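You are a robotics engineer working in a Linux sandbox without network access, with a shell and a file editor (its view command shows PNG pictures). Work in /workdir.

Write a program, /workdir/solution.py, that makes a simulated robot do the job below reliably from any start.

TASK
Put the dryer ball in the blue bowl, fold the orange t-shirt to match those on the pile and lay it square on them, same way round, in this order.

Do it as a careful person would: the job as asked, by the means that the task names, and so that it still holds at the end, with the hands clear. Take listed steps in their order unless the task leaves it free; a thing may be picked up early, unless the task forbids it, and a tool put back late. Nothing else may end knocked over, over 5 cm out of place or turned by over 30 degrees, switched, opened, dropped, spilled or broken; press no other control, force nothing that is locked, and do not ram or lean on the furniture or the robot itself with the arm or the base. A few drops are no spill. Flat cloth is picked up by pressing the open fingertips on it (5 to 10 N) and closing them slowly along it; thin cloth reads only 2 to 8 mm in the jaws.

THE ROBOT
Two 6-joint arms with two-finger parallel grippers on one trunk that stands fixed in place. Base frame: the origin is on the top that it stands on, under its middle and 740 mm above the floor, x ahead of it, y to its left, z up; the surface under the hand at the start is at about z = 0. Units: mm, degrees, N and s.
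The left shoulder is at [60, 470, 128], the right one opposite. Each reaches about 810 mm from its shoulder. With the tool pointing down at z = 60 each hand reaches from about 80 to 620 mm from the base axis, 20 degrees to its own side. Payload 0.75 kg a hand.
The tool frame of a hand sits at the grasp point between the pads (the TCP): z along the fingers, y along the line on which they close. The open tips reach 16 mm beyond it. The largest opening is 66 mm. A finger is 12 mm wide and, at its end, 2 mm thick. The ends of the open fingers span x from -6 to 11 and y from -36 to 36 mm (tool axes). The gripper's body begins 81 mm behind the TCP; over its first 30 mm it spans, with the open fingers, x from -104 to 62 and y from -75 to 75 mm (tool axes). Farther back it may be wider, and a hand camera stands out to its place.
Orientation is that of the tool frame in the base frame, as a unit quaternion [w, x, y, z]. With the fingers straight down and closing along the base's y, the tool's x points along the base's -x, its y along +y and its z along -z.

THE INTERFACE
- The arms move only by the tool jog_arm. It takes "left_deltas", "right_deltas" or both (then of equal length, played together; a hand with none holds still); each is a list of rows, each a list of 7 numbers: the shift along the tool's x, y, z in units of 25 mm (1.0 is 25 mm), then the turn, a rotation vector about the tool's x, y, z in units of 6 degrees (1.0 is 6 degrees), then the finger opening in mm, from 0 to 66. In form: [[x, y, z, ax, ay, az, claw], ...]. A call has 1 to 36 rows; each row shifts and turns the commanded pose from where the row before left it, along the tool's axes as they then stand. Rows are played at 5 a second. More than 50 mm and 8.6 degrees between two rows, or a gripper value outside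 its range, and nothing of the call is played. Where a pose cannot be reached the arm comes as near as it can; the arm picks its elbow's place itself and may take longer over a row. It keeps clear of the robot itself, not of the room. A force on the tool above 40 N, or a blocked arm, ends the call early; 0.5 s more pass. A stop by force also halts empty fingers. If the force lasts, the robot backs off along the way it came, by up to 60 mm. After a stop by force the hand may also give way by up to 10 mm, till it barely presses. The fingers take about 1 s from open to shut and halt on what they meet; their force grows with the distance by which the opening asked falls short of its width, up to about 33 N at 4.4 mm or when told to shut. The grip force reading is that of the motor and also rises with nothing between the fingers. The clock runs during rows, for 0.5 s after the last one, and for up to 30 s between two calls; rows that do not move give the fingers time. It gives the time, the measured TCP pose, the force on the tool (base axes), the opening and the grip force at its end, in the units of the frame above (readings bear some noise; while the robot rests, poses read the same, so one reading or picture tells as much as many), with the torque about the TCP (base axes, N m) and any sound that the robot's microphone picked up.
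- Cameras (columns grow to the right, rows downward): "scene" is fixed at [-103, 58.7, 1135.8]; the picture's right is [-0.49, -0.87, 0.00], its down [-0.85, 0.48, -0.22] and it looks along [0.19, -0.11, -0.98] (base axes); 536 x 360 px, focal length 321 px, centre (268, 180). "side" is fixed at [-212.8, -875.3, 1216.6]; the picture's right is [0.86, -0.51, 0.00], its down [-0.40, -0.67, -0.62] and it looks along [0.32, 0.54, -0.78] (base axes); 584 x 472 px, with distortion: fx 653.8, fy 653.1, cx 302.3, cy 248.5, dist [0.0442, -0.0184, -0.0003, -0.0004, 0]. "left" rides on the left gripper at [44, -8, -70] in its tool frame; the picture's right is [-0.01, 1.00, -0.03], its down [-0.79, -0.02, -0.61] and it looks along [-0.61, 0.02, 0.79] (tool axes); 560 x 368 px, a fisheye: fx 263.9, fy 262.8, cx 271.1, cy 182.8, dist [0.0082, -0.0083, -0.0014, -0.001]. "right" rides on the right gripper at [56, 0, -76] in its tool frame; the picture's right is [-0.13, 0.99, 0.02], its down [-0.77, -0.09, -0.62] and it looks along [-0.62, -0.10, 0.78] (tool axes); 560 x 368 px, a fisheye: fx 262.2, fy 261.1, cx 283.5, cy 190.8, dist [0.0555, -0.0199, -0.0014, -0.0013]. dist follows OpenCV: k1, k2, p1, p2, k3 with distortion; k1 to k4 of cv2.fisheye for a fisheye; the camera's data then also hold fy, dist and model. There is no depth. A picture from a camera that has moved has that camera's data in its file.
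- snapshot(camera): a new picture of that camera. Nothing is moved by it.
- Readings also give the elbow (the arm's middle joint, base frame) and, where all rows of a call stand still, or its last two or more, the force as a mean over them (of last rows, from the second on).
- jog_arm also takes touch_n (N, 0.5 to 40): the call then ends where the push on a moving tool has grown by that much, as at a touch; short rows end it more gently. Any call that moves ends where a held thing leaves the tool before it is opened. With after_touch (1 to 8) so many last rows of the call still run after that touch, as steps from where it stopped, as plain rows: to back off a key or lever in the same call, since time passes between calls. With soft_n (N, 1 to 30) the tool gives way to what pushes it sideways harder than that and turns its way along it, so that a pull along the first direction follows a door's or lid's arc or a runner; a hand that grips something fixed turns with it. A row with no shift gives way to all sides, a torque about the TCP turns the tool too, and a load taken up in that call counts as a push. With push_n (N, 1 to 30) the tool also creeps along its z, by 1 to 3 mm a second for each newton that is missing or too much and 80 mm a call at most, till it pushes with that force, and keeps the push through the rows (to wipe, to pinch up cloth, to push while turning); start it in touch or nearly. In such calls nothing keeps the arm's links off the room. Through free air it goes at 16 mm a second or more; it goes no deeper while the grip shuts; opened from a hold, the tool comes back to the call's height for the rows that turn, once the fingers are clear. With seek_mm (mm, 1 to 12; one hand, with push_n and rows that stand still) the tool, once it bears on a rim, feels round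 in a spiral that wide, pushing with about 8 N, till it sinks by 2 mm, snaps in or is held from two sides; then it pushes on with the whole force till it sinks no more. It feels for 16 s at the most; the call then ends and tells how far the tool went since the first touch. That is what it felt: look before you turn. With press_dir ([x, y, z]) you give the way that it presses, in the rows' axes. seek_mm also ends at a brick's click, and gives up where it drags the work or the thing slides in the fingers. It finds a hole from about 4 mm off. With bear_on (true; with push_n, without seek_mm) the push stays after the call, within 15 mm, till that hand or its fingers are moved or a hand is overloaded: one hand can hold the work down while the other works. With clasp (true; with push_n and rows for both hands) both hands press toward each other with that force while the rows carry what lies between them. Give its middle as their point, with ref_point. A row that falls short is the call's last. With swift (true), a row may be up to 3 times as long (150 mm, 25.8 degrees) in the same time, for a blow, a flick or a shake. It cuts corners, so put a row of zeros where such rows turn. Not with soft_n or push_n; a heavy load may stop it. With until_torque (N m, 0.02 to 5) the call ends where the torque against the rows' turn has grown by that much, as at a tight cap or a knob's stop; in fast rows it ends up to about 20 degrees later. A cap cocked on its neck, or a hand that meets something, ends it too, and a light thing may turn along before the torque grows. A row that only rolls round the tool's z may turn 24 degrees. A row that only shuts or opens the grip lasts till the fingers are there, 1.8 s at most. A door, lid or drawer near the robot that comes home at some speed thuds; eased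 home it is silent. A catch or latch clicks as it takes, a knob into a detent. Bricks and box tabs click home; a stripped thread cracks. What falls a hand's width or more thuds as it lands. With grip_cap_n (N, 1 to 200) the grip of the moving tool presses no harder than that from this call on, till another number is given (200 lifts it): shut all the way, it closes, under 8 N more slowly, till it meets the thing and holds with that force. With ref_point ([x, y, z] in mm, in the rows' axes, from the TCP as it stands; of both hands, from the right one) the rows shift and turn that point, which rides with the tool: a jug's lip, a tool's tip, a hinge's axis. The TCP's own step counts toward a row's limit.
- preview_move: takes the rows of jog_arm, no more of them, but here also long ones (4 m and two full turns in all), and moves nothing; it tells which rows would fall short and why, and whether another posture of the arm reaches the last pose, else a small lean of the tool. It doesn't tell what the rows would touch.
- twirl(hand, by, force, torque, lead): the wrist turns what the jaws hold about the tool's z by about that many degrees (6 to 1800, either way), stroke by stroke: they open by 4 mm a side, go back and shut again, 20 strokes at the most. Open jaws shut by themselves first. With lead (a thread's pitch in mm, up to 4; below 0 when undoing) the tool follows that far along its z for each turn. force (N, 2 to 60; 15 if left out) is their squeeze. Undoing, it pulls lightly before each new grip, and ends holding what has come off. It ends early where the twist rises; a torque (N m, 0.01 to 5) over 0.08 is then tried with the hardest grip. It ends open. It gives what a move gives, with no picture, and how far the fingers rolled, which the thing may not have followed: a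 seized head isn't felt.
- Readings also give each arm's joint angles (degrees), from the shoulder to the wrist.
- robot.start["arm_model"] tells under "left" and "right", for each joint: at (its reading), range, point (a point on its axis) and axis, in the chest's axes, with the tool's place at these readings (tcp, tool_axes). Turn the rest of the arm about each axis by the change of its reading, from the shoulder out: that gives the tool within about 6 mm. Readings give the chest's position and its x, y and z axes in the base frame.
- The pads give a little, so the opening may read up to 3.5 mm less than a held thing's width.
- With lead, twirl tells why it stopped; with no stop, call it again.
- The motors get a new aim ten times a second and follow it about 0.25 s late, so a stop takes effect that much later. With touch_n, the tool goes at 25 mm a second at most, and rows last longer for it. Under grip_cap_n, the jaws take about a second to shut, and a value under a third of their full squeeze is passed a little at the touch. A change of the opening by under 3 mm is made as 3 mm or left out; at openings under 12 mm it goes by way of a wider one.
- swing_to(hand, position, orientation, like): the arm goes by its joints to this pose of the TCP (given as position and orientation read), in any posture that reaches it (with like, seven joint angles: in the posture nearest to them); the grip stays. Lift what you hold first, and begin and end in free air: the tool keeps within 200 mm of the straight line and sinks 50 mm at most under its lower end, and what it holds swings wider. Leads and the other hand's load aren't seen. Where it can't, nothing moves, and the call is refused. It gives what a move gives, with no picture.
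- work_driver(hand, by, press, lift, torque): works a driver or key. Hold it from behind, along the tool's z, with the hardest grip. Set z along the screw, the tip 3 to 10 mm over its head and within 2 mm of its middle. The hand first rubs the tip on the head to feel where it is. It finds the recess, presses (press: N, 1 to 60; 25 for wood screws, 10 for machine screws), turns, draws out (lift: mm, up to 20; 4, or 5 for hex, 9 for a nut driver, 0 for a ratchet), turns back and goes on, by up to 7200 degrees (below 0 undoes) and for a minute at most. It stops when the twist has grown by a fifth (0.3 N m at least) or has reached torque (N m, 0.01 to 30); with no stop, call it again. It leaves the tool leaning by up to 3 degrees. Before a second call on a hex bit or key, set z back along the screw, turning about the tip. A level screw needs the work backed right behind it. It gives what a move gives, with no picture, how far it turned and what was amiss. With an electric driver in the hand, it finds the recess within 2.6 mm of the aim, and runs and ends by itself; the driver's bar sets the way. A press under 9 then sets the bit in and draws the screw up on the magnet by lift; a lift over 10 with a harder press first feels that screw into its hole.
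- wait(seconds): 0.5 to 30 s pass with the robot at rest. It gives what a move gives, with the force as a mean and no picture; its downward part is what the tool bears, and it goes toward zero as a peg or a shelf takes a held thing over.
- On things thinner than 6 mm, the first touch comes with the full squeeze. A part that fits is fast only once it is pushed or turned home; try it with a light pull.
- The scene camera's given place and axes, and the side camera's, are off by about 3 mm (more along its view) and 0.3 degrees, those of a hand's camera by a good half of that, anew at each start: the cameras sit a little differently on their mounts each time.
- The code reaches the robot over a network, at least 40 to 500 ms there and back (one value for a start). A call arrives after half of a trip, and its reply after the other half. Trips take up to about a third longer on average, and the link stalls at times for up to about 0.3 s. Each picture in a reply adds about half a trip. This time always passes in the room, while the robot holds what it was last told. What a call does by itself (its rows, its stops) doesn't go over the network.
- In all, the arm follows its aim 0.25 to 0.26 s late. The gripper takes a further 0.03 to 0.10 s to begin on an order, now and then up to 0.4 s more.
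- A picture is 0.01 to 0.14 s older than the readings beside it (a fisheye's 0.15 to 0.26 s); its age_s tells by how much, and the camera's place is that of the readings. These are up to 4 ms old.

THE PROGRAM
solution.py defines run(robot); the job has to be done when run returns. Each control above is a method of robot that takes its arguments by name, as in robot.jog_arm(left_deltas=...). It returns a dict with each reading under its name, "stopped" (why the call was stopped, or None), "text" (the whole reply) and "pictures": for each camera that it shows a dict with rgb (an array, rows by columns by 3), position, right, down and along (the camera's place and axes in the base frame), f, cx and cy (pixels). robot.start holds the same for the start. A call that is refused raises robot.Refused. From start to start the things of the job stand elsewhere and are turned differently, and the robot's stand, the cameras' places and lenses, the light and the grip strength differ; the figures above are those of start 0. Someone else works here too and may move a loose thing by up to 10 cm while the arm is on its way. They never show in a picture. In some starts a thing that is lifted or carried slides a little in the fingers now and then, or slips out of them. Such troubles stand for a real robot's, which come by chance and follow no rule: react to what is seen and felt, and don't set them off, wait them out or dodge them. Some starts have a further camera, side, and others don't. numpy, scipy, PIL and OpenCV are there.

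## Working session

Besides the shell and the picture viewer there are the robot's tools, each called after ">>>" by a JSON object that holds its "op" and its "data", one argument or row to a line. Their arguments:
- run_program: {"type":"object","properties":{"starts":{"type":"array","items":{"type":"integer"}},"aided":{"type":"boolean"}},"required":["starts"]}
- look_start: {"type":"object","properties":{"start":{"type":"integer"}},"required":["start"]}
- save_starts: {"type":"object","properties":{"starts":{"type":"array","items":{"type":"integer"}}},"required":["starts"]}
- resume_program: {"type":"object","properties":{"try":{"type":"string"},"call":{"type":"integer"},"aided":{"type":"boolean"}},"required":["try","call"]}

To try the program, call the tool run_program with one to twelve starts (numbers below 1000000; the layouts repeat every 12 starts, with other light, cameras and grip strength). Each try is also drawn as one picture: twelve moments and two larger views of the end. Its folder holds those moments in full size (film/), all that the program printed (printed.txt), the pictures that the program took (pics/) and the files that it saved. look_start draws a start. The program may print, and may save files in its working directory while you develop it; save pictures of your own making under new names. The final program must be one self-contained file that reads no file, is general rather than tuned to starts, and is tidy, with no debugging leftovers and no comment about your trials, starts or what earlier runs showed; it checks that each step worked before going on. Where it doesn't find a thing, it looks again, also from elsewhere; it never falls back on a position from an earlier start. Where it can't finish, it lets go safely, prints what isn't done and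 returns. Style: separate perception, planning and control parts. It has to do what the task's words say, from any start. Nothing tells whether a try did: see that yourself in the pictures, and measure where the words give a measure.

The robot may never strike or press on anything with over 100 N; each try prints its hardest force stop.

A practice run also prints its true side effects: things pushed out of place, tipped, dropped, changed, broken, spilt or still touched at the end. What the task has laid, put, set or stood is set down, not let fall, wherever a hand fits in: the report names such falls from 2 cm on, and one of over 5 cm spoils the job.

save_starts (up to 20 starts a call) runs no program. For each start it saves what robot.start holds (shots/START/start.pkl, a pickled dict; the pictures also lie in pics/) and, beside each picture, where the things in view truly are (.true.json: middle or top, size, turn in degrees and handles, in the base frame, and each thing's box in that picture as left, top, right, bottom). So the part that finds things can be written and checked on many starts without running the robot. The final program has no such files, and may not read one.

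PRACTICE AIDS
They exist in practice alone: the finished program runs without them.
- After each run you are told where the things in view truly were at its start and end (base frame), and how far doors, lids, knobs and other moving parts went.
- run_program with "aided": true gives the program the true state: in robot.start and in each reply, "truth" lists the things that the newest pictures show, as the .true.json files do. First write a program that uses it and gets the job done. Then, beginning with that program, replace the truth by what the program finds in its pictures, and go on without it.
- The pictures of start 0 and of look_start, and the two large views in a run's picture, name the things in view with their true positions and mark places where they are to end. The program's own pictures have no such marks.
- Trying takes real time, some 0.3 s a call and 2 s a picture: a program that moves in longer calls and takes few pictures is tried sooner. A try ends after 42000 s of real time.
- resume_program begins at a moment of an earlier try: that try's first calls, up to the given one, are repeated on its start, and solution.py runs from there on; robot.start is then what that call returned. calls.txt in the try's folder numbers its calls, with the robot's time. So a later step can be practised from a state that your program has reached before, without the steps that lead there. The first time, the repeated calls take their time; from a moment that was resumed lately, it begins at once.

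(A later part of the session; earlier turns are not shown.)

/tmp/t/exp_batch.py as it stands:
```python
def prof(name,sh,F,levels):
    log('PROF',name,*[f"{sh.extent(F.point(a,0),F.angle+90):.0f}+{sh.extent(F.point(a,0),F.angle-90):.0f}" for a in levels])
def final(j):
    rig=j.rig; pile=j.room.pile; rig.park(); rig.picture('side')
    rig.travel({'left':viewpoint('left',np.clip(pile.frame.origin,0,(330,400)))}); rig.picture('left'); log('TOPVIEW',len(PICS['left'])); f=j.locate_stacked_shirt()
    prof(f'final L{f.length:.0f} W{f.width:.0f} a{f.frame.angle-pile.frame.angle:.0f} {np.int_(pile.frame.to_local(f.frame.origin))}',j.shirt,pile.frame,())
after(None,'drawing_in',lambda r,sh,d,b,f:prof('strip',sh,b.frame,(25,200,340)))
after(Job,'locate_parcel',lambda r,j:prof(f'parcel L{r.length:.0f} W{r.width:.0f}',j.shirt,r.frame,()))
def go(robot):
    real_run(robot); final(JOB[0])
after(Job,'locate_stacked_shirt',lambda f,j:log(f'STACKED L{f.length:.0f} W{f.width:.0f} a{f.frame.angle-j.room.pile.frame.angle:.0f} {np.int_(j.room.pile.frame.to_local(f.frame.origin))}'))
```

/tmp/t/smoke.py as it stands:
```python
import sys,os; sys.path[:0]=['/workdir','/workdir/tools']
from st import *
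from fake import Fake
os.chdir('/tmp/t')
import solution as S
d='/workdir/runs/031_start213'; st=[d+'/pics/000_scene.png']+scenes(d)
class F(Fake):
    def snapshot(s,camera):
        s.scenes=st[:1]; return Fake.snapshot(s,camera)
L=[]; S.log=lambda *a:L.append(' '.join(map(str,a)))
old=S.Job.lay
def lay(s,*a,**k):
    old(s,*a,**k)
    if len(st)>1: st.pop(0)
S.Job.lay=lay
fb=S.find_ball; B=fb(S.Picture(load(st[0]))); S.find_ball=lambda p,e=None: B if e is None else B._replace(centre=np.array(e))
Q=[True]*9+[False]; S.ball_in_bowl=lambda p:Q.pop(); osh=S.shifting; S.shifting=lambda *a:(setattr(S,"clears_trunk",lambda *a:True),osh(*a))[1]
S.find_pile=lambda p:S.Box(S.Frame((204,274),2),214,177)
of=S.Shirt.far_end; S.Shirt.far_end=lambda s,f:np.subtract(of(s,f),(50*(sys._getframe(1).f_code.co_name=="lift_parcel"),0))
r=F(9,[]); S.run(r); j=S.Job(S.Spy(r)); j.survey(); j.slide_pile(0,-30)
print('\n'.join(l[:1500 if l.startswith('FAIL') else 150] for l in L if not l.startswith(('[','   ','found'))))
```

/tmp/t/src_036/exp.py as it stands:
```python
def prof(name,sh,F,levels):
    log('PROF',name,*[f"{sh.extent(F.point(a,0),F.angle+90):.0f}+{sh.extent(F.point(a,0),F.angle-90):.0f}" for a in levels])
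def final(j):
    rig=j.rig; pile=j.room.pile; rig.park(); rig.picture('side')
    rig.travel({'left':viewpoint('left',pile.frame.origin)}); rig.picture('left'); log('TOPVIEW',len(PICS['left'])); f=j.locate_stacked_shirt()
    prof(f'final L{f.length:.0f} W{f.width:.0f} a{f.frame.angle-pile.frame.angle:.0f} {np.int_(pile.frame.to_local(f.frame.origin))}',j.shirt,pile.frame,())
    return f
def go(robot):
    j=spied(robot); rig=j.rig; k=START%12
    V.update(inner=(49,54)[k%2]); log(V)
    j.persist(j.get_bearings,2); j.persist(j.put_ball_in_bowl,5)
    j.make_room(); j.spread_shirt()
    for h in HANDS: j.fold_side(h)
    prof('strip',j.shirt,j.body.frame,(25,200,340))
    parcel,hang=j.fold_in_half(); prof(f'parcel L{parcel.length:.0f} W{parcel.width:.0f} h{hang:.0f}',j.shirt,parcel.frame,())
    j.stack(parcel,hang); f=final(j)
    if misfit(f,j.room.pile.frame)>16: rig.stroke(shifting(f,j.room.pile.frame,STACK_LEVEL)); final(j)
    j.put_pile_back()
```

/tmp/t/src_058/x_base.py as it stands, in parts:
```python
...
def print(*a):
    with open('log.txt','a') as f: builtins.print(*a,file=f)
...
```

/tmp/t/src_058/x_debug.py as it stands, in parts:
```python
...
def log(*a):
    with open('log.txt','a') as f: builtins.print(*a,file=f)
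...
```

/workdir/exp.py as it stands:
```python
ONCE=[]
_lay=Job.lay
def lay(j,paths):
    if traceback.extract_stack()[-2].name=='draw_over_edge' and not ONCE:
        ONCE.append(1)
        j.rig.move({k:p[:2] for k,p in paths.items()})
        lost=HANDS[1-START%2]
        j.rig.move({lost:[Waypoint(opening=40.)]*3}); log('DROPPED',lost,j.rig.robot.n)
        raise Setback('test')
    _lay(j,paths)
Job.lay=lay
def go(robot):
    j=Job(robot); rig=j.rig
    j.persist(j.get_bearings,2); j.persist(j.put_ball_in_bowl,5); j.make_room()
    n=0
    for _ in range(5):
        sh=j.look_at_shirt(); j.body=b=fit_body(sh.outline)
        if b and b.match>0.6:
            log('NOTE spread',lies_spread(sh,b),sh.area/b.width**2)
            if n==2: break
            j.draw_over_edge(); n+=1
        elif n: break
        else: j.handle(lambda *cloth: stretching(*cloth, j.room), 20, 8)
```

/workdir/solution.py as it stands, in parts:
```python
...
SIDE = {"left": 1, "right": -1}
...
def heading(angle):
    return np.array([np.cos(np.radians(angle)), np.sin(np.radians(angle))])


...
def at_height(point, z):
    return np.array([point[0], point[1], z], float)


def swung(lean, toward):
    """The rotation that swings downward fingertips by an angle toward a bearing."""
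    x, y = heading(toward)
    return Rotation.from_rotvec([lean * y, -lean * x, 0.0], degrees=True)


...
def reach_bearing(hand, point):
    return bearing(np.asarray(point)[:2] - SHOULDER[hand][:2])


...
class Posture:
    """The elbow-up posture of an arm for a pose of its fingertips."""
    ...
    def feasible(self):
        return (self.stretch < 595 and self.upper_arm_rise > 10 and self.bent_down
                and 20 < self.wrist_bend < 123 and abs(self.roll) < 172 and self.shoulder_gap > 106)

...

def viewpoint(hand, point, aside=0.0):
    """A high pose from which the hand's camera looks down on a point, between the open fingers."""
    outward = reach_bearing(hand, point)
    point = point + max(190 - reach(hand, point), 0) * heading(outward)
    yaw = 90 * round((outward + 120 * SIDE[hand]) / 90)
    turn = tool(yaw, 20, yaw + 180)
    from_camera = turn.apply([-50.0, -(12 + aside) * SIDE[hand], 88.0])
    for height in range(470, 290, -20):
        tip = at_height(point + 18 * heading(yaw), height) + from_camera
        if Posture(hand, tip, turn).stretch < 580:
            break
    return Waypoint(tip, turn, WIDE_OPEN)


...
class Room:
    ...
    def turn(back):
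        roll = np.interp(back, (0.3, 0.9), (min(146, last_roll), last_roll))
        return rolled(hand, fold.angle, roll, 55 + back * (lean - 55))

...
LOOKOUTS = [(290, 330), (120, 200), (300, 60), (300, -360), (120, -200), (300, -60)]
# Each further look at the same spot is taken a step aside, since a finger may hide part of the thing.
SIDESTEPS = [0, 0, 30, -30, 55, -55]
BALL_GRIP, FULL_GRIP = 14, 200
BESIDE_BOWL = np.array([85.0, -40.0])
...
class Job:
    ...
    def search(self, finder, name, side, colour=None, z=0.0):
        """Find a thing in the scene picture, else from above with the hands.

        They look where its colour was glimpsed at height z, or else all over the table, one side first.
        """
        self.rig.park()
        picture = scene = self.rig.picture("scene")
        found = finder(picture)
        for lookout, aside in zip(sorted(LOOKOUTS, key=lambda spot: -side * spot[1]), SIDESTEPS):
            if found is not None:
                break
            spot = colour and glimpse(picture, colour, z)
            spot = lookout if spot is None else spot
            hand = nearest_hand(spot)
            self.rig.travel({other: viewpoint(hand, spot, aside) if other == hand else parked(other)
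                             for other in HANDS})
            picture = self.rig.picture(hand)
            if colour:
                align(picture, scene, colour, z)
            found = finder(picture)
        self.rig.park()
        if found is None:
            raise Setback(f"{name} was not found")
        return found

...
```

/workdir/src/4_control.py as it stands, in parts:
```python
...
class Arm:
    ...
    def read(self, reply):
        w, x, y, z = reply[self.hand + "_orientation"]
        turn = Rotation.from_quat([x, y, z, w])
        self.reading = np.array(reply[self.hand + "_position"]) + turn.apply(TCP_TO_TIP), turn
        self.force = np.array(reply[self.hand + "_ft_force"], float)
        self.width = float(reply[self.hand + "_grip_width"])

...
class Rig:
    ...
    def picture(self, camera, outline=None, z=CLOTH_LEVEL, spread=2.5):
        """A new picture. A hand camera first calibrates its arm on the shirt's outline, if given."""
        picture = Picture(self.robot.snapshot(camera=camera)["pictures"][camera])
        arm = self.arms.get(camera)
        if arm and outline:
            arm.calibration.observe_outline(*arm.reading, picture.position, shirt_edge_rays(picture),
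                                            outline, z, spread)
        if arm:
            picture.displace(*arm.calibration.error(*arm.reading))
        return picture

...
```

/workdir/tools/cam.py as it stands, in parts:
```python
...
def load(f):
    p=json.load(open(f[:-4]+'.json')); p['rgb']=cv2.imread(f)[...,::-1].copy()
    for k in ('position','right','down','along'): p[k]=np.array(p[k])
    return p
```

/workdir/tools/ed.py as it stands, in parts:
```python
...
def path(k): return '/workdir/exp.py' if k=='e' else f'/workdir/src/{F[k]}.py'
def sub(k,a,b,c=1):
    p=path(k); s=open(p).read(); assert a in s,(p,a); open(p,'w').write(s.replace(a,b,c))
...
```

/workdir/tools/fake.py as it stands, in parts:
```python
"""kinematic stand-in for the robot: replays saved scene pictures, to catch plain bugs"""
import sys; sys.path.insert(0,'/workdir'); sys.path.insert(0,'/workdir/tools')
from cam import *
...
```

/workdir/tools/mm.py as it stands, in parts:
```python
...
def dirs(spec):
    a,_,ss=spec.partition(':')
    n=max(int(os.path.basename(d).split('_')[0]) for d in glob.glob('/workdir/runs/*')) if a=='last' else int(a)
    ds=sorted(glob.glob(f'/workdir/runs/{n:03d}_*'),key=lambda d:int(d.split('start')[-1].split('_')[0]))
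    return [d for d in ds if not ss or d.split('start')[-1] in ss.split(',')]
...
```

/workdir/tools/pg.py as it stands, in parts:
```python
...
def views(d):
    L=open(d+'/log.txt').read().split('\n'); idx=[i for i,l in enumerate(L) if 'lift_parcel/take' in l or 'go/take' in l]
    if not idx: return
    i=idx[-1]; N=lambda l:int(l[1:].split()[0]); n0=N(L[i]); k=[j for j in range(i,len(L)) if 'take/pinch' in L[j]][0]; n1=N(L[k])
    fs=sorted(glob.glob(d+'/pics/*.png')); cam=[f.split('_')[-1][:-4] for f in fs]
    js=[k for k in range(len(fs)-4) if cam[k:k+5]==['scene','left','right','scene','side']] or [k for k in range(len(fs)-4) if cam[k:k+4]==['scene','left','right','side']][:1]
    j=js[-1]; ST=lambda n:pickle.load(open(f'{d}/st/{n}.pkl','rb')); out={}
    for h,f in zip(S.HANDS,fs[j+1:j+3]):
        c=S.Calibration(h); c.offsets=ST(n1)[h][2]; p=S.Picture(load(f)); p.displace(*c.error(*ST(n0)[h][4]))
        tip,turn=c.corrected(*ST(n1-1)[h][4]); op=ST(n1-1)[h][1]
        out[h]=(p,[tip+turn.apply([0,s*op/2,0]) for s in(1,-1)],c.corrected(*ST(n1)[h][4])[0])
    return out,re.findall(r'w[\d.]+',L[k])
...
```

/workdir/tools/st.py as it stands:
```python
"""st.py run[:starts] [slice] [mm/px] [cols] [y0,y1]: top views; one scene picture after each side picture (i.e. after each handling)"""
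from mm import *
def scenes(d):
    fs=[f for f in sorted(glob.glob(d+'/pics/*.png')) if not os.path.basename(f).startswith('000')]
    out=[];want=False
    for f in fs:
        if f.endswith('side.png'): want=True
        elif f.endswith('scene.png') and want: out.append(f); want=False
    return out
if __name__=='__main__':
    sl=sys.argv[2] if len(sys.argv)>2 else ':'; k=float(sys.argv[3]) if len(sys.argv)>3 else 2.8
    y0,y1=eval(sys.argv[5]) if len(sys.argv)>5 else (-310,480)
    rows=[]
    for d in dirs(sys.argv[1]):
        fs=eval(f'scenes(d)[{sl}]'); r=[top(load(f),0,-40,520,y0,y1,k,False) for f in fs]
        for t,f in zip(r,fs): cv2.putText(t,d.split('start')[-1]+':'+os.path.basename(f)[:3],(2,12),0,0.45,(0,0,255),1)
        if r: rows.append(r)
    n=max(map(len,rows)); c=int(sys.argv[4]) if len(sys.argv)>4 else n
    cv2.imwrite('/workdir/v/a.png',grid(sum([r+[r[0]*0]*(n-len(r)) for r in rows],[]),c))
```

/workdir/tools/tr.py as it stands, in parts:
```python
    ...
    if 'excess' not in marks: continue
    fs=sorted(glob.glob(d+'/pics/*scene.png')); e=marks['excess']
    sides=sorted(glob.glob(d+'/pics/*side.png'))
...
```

>>> {"op": "run_program", "data": {
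  "starts": [385,386,388,390,391,393]
}}

```text
start 385: the program ran to its end; ended at 235 s after 116 calls; force stops 0; side effects: child tee on the floor; picture: runs/059_start385/film.png
truly, at the start (base frame, mm): dryer ball middle [56.0, 201.0, 26.0], turned -123.0 degrees; blue bowl top [237.0, -402.0, 3.0], turned 83.0 degrees; orange t-shirt middle [157.0, -86.0, 20.0], its own corners (two of the hem, then the upper outer ends) [[199.0, -91.0, 2.0], [209.0, -69.0, 0.0], [139.0, 9.0, 0.0], [269.0, -166.0, 1.0]], the middle of its top edge [161.0, -135.0, 0.0], 28% lying open; enamel bowl middle [237.0, -402.0, 20.0], turned 83.0 degrees; folded t-shirt middle [291.0, 293.0, 51.0], turned 96.0 degrees; folded t-shirt middle [285.0, 283.0, 30.0], turned 97.0 degrees; folded t-shirt middle [289.0, 289.0, 9.0], turned 95.0 degrees; side brush middle [284.0, 767.0, 39.0], turned 84.0 degrees
truly, at the end (base frame, mm): dryer ball middle [243.0, -408.0, 31.0], turned -174.0 degrees; blue bowl top [240.0, -402.0, 3.0], turned 79.0 degrees; orange t-shirt middle [469.0, -139.0, -719.0], its own corners (two of the hem, then the upper outer ends) [[637.0, -139.0, -732.0], [517.0, -185.0, -736.0], [469.0, -118.0, -739.0], [378.0, -12.0, -740.0]], the middle of its top edge [384.0, -218.0, -739.0], 26% lying open; enamel bowl middle [240.0, -402.0, 20.0], turned 79.0 degrees; folded t-shirt middle [291.0, 293.0, 51.0], turned 96.0 degrees; folded t-shirt middle [285.0, 283.0, 30.0], turned 97.0 degrees; folded t-shirt middle [289.0, 289.0, 9.0], turned 95.0 degrees; side brush middle [284.0, 767.0, 39.0], turned 84.0 degrees; side brush middle [125.0, 784.0, 39.0], turned 84.0 degrees
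FAIL Setback('the orange t-shirt was not found')

start 386: the program ran to its end; ended at 255 s after 120 calls; force stops 0; side effects: none; picture: runs/059_start386/film.png
truly, at the start (base frame, mm): dryer ball middle [105.0, 292.0, 21.0], turned 118.0 degrees; blue bowl top [294.0, -416.0, -2.0], turned 52.0 degrees; orange t-shirt middle [205.0, -49.0, 15.0], its own corners (two of the hem, then the upper outer ends) [[239.0, -72.0, -4.0], [259.0, -58.0, -4.0], [233.0, 43.0, -5.0], [267.0, -171.0, -4.0]], the middle of its top edge [185.0, -94.0, -5.0], 29% lying open; enamel bowl middle [294.0, -416.0, 13.0], turned 52.0 degrees; folded t-shirt middle [301.0, 358.0, 46.0], turned 93.0 degrees; folded t-shirt middle [294.0, 351.0, 25.0], turned 95.0 degrees; folded t-shirt middle [300.0, 360.0, 4.0], turned 92.0 degrees
truly, at the end (base frame, mm): dryer ball middle [289.0, -410.0, 25.0], turned 42.0 degrees; blue bowl top [294.0, -416.0, -2.0], turned 52.0 degrees; orange t-shirt middle [279.0, -41.0, 2.0], its own corners (two of the hem, then the upper outer ends) [[80.0, -40.0, 12.0], [111.0, 116.0, 15.0], [406.0, 1.0, 9.0], [387.0, -168.0, 9.0]], the middle of its top edge [465.0, -94.0, 8.0], 61% lying open; folded t-shirt middle [301.0, 358.0, 46.0], turned 93.0 degrees; enamel bowl middle [294.0, -416.0, 13.0], turned 52.0 degrees; folded t-shirt middle [294.0, 351.0, 25.0], turned 95.0 degrees; folded t-shirt middle [300.0, 360.0, 4.0], turned 92.0 degrees

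start 388: the program ran to its end; ended at 164 s after 95 calls; force stops 0; side effects: none; picture: runs/059_start388/film.png
truly, at the start (base frame, mm): dryer ball middle [73.0, 311.0, 24.0], turned 72.0 degrees; blue bowl top [357.0, -252.0, 4.0], turned 75.0 degrees; orange t-shirt middle [249.0, 45.0, 21.0], its own corners (two of the hem, then the upper outer ends) [[280.0, 17.0, 2.0], [301.0, 28.0, 1.0], [290.0, 132.0, 1.0], [293.0, -85.0, 2.0]], the middle of its top edge [224.0, 3.0, 1.0], 28% lying open; folded t-shirt middle [284.0, 332.0, 52.0], turned 89.0 degrees; folded t-shirt middle [276.0, 326.0, 31.0], turned 90.0 degrees; enamel bowl middle [357.0, -252.0, 20.0], turned 75.0 degrees; folded t-shirt middle [283.0, 334.0, 10.0], turned 88.0 degrees
truly, at the end (base frame, mm): dryer ball middle [353.0, -254.0, 28.0], turned 29.0 degrees; blue bowl top [357.0, -252.0, 4.0], turned 75.0 degrees; orange t-shirt middle [268.0, -16.0, 15.0], its own corners (two of the hem, then the upper outer ends) [[171.0, -33.0, 2.0], [112.0, 149.0, 15.0], [372.0, 89.0, 24.0], [373.0, -141.0, 16.0]], the middle of its top edge [397.0, -76.0, 24.0], 50% lying open; folded t-shirt middle [284.0, 332.0, 52.0], turned 89.0 degrees; folded t-shirt middle [276.0, 326.0, 31.0], turned 90.0 degrees; folded t-shirt middle [283.0, 334.0, 10.0], turned 88.0 degrees; enamel bowl middle [357.0, -252.0, 20.0], turned 75.0 degrees

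start 390: the program ran to its end; ended at 175 s after 102 calls; force stops 0; side effects: none; picture: runs/059_start390/film.png
truly, at the start (base frame, mm): dryer ball middle [23.0, 187.0, 17.0], turned -88.0 degrees; blue bowl top [364.0, -310.0, -6.0], turned 94.0 degrees; orange t-shirt middle [180.0, -134.0, 11.0], its own corners (two of the hem, then the upper outer ends) [[211.0, -162.0, -7.0], [232.0, -150.0, -8.0], [219.0, -46.0, -9.0], [226.0, -264.0, -8.0]], the middle of its top edge [155.0, -177.0, -8.0], 28% lying open; enamel bowl middle [364.0, -310.0, 11.0], turned 94.0 degrees; folded t-shirt middle [313.0, 358.0, 42.0], turned 102.0 degrees; folded t-shirt middle [307.0, 350.0, 21.0], turned 103.0 degrees; folded t-shirt middle [311.0, 355.0, 0.0], turned 100.0 degrees
truly, at the end (base frame, mm): dryer ball middle [359.0, -310.0, 21.0], turned -126.0 degrees; blue bowl top [364.0, -310.0, -6.0], turned 94.0 degrees; orange t-shirt middle [277.0, -70.0, -1.0], its own corners (two of the hem, then the upper outer ends) [[56.0, -66.0, 11.0], [110.0, 88.0, 16.0], [399.0, -63.0, 8.0], [378.0, -191.0, 4.0]], the middle of its top edge [457.0, -142.0, 6.0], 59% lying open; folded t-shirt middle [313.0, 358.0, 42.0], turned 102.0 degrees; folded t-shirt middle [307.0, 350.0, 21.0], turned 103.0 degrees; folded t-shirt middle [311.0, 355.0, 0.0], turned 100.0 degrees; enamel bowl middle [364.0, -310.0, 11.0], turned 94.0 degrees

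start 391: the program ran to its end; ended at 218 s after 103 calls; force stops 0; side effects: none; picture: runs/059_start391/film.png
truly, at the start (base frame, mm): dryer ball middle [33.0, 269.0, 16.0], turned -140.0 degrees; blue bowl top [150.0, -222.0, -6.0], turned 103.0 degrees; orange t-shirt middle [242.0, 55.0, 11.0], its own corners (two of the hem, then the upper outer ends) [[281.0, 40.0, -7.0], [297.0, 59.0, -8.0], [248.0, 151.0, -9.0], [330.0, -50.0, -8.0]], the middle of its top edge [233.0, 7.0, -8.0], 29% lying open; folded t-shirt middle [318.0, 385.0, 42.0], turned 100.0 degrees; folded t-shirt middle [312.0, 374.0, 21.0], turned 101.0 degrees; enamel bowl middle [150.0, -222.0, 9.0], turned 103.0 degrees; folded t-shirt middle [316.0, 382.0, 0.0], turned 98.0 degrees
truly, at the end (base frame, mm): dryer ball middle [149.0, -225.0, 20.0], turned -137.0 degrees; blue bowl top [150.0, -223.0, -6.0], turned 103.0 degrees; orange t-shirt middle [288.0, 84.0, -1.0], its own corners (two of the hem, then the upper outer ends) [[81.0, -29.0, 2.0], [181.0, 157.0, -7.0], [407.0, 190.0, -6.0], [441.0, -12.0, -2.0]], the middle of its top edge [477.0, 140.0, -8.0], 59% lying open; folded t-shirt middle [318.0, 385.0, 42.0], turned 100.0 degrees; folded t-shirt middle [312.0, 374.0, 21.0], turned 101.0 degrees; folded t-shirt middle [316.0, 382.0, 0.0], turned 98.0 degrees; enamel bowl middle [150.0, -223.0, 9.0], turned 103.0 degrees

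start 393: the program ran to its end; ended at 182 s after 99 calls; force stops 0; side effects: none; picture: runs/059_start393/film.png
truly, at the start (base frame, mm): dryer ball middle [-4.0, 279.0, 23.0], turned 82.0 degrees; blue bowl top [240.0, -349.0, 2.0], turned 61.0 degrees; orange t-shirt middle [230.0, 13.0, 19.0], its own corners (two of the hem, then the upper outer ends) [[270.0, 0.0, 1.0], [285.0, 20.0, -1.0], [231.0, 109.0, -1.0], [325.0, -87.0, 0.0]], the middle of its top edge [225.0, -36.0, -1.0], 29% lying open; enamel bowl middle [240.0, -349.0, 18.0], turned 61.0 degrees; folded t-shirt middle [204.0, 274.0, 50.0], turned 92.0 degrees; folded t-shirt middle [196.0, 268.0, 29.0], turned 93.0 degrees; folded t-shirt middle [204.0, 277.0, 8.0], turned 90.0 degrees
truly, at the end (base frame, mm): dryer ball middle [232.0, -353.0, 27.0], turned 9.0 degrees; blue bowl top [240.0, -349.0, 2.0], turned 61.0 degrees; orange t-shirt middle [315.0, -3.0, 6.0], its own corners (two of the hem, then the upper outer ends) [[96.0, -130.0, 16.0], [170.0, 71.0, -1.0], [450.0, 52.0, 1.0], [432.0, -168.0, 5.0]], the middle of its top edge [483.0, 65.0, 7.0], 65% lying open; enamel bowl middle [240.0, -349.0, 18.0], turned 61.0 degrees; folded t-shirt middle [204.0, 274.0, 50.0], turned 92.0 degrees; folded t-shirt middle [196.0, 268.0, 29.0], turned 93.0 degrees; folded t-shirt middle [204.0, 277.0, 8.0], turned 90.0 degrees
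```

```bash
cd /workdir/tools; cat > /tmp/t/v59.py <<'E'
import sys,re; sys.path.insert(0,'/workdir/tools')
from st import *
cols=[]
for d in dirs(sys.argv[1]):
    L=open(d+'/log.txt').read(); i=L.index('DROPPED')
    print(d[-3:],[l[:95] for l in L[i:].split('\n') if re.match(r'SETB|body|NOTE spread|MISS',l) or '/pinch' in l][:5])
    sc=sorted(glob.glob(d+'/pics/*scene.png'))
    n=len([l for l in open(d+'/calls.txt').read().split('\n')[:int(L[i:].split()[2])] if 'snapshot' in l and 'scene' in l])+1
    cols.append([cv2.resize(top(load(f),10,20,560,-270,270,2.0,False),(270,270)) for f in (sc[n:]+[sc[-1]]*3)[:int(sys.argv[2])]])
cv2.imwrite('/workdir/v/a.png',np.hstack([np.vstack(c) for c in cols]))
E
rm -f ../v/a.png; python /tmp/t/v59.py 59 2; grep -A9 DROPPED ../runs/059_start385/log.txt | cut -c1-170
```

```text
385 ["SETBACK test ['run', 'go', 'draw_over_edge', 'lay']", '[92 173s/805] take_hem_again/pinch l[ 315 -154 13] e[3 2 5] F[-5 14 3] w0.0 L24', "SETBACK the orange t-shirt was not found ['<module>', 'run', 'go', 'look_at_shirt']"]
386 ["SETBACK test ['run', 'go', 'draw_over_edge', 'lay']", '[114 237s/802] take_hem_again/pinch r[326 111 5] e[ 8 0 15] F[ 6 12 13] w3.2 L13', 'body Body(frame=F([ 72.  -55.6],24.0), width=np.float64(322.6009724764507), match=np.float64(0.']
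388 ["SETBACK test ['run', 'go', 'draw_over_edge', 'lay']", '[89 150s/657] take_hem_again/pinch r[337 103 5] e[ 7 0 14] F[-1 -2 9] w2.0 L13', 'body Body(frame=F([ 222.6 -118.6],74.0), width=np.float64(330.0242268178588), match=np.float64(']
390 ["SETBACK test ['run', 'go', 'draw_over_edge', 'lay']", '[94 158s/694] take_hem_again/pinch r[321 82 6] e[ 2 4 14] F[ -4 -10 0] w12.7 L5', 'SETBACK a move was cut short (stopped in row 3 (right hand): the held thing left the tool; the ', '[95 159s/720] take_hem_again/pinch r[321 81 5] e[ 2 3 13] F[ 8 17 6] w3.3 L5', 'body Body(frame=F([459.  -22.8],-163.0), width=np.float64(277.2595220781132), match=np.float64(']
391 ["SETBACK test ['run', 'go', 'draw_over_edge', 'lay']", '[97 196s/879] take_hem_again/pinch l[313 -75 4] e[-7 -7 12] F[ 3 -12 14] w6.2 L3', 'body None']
393 ["SETBACK test ['run', 'go', 'draw_over_edge', 'lay']", '[93 162s/690] take_hem_again/pinch l[330 -91 4] e[ 7 1 13] F[ 2 -4 10] w2.4 L9', 'body Body(frame=F([470.1 -35. ],163.0), width=np.float64(301.05083254672394), match=np.float64(']
DROPPED left 85
SETBACK test ['run', 'go', 'draw_over_edge', 'lay']
[86 153s/602] draw_over_edge/carry r[ 81 -140 14] e[3 0 3] F[ 1 -1 2] w1.4 L26
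[87 158s/645] draw_over_edge/take_hem_again l[339 500 198] e[-1 0 0] F[6 0 2] w39.8 L1
[89 163s/695] draw_over_edge/take_hem_again l[ 306 -153 63] e[-3 1 3] F[-2 3 2] w36.7 L26
[90 165s/717] pinch/press l[ 313 -161 16] e[ 1 -6 26] F[-1 -1 18] w35.4 L28
[91 166s/729] pinch/press l[ 311 -158 16] e[-1 -2 8] F[-3 10 5] w36.0 L27
[92 173s/805] take_hem_again/pinch l[ 315 -154 13] e[3 2 5] F[-5 14 3] w0.0 L24
[93 181s/877] lay/lay l[111 105 16] e[1 0 5] F[1 0 3] w0.0 L27 | r[ 93 -123 15] e[3 1 4] F[0 1 4] w1.4 L26
[95 182s/889] _lg/let_go l[111 106 14] e[1 1 3] F[0 3 2] w24.0 L26 | r[ 91 -123 13] e[1 1 3] F[0 2 3] w24.5 L27
```

View /workdir/v/a.png

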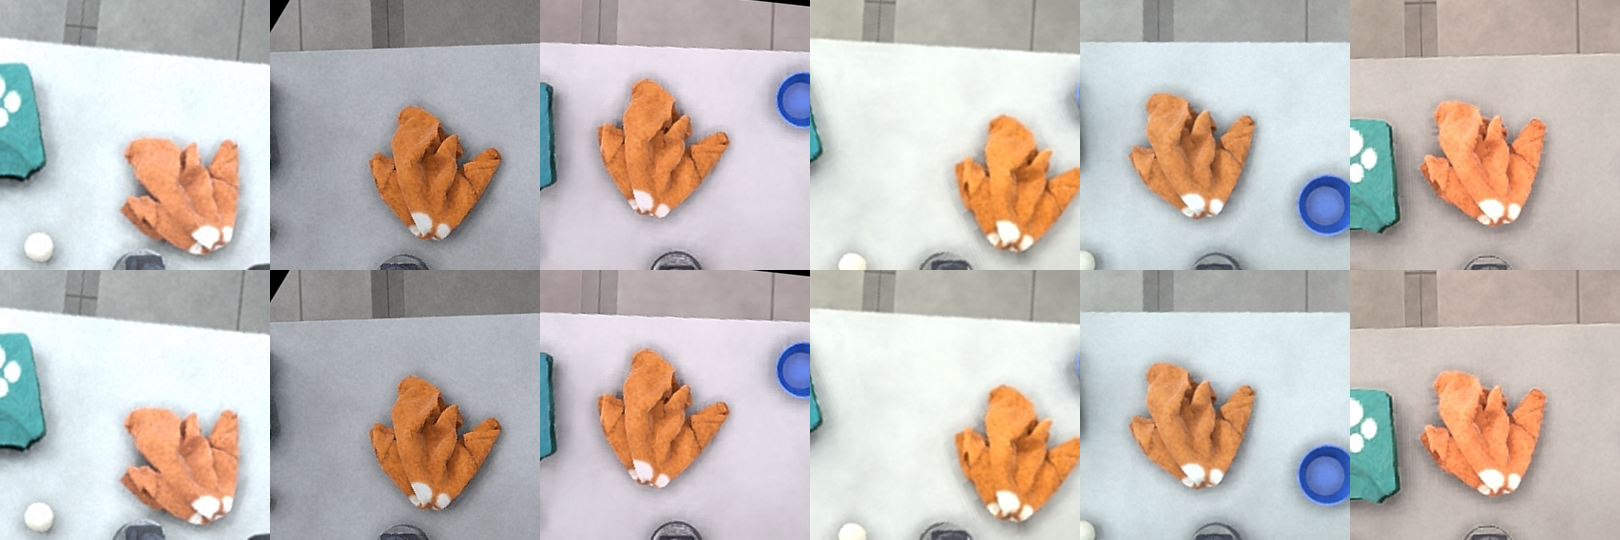

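```bash
cd /workdir/tools; sed -i 's/for f in (sc\[n:\]+\[sc\[-1\]\]\*3)\[:int(sys.argv\[2\])\]/for f in sc[-int(sys.argv[2]):]/' /tmp/t/v59.py; rm -f ../v/a.png; python /tmp/t/v59.py 59 2 >/dev/null
```

```text
(no output)
```

View /workdir/v/a.png

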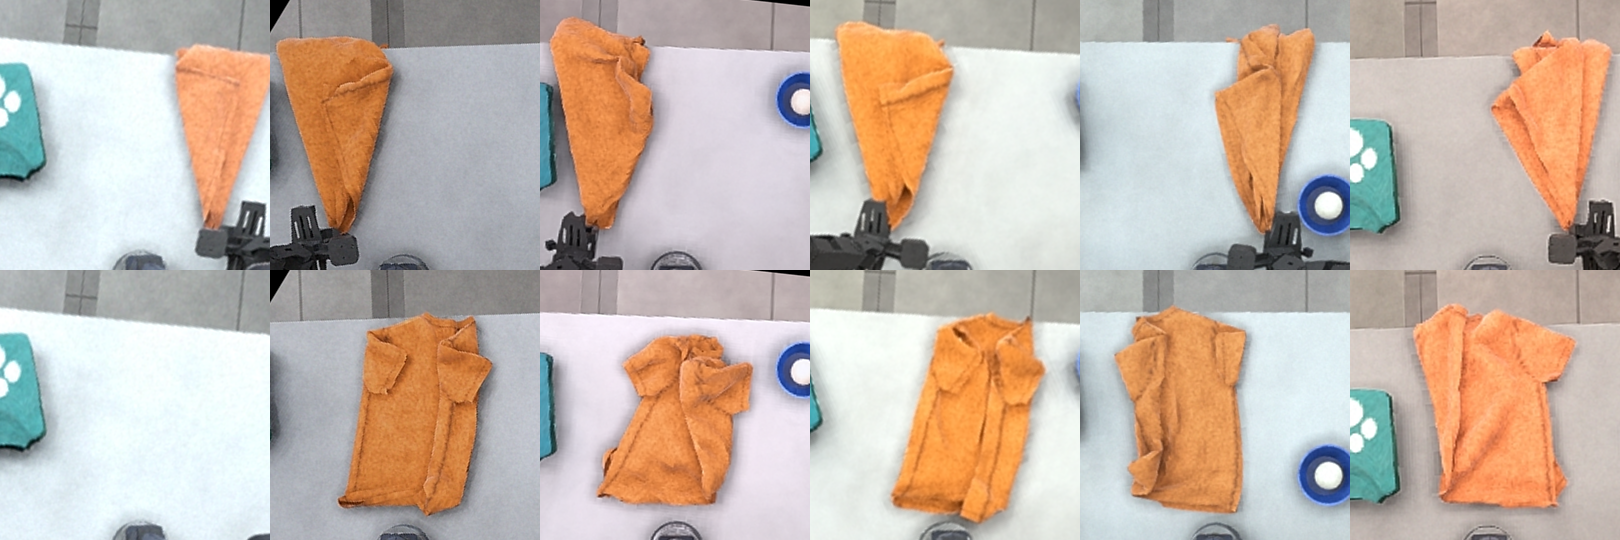

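```bash
cd /workdir; cp -r src /tmp/t/src_059_cone; cp /tmp/t/src_058/[345]_*.py src/; cp /tmp/t/exp_batch.py exp.py; cd tools; python - <<'E'
from ed import *
sub('p','''def viewpoint(hand, point):
    """A high pose from which the hand's camera looks down on a point, clear of the fingers."""''','''def viewpoint(hand, point, aside=0.0):
    """A high pose from which the hand's camera looks down on a point, between the open fingers."""''')
sub('p','''    for height in range(470, 290, -20):
        tip = at_height(point + 18 * heading(yaw), height) + turn.apply([-50.0, 0.0, 88.0])
''','''    from_camera = turn.apply([-50.0, -(12 + aside) * SIDE[hand], 88.0])
    for height in range(470, 290, -20):
        tip = at_height(point + 18 * heading(yaw), height) + from_camera
''')
sub('t','''BALL_GRIP, FULL_GRIP''','''# Each further look at the same spot is taken a step aside, since a finger may hide part of the thing.
SIDESTEPS = [0, 0, 30, -30, 55, -55]
BALL_GRIP, FULL_GRIP''')
sub('t','''        for lookout in sorted(LOOKOUTS, key=lambda spot: -side * spot[1]):''','''        for lookout, aside in zip(sorted(LOOKOUTS, key=lambda spot: -side * spot[1]), SIDESTEPS):''')
sub('t','viewpoint(hand, spot) if other','viewpoint(hand, spot, aside) if other')
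E
cd ..; ./mk; python /tmp/t/pl.py > /tmp/t/pl.out; grep -c 'FAIL\|WRAP' /tmp/t/pl.out; cd tools; python /tmp/t/smoke.py | grep -c FAIL; awk 'length>110' ../src/[1-5]*.py; grep -c find_collar ../solution.py; cat > /tmp/t/vp.py <<'E'
import sys; sys.path.insert(0,'/workdir')
import solution as S, numpy as np
bad=0;n=0
for h in S.HANDS:
  for x in range(100,460,40):
    for y in range(0,480,40):
      for a in S.SIDESTEPS[1:]:
        w=S.viewpoint(h,np.array([x,y*S.SIDE[h]],float),a); n+=1
        ok=any(S.Posture(h,w.tip,S.swung(l,S.reach_bearing(h,w.tip))*w.turn).feasible() for l in range(-40,100,4))
        if not ok: bad+=1; print(h,x,y,a)
print(bad,n)
E
python /tmp/t/vp.py | tail -5
```

```text
unused ['START']
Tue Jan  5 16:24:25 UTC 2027
0
0
2
0 1080
```

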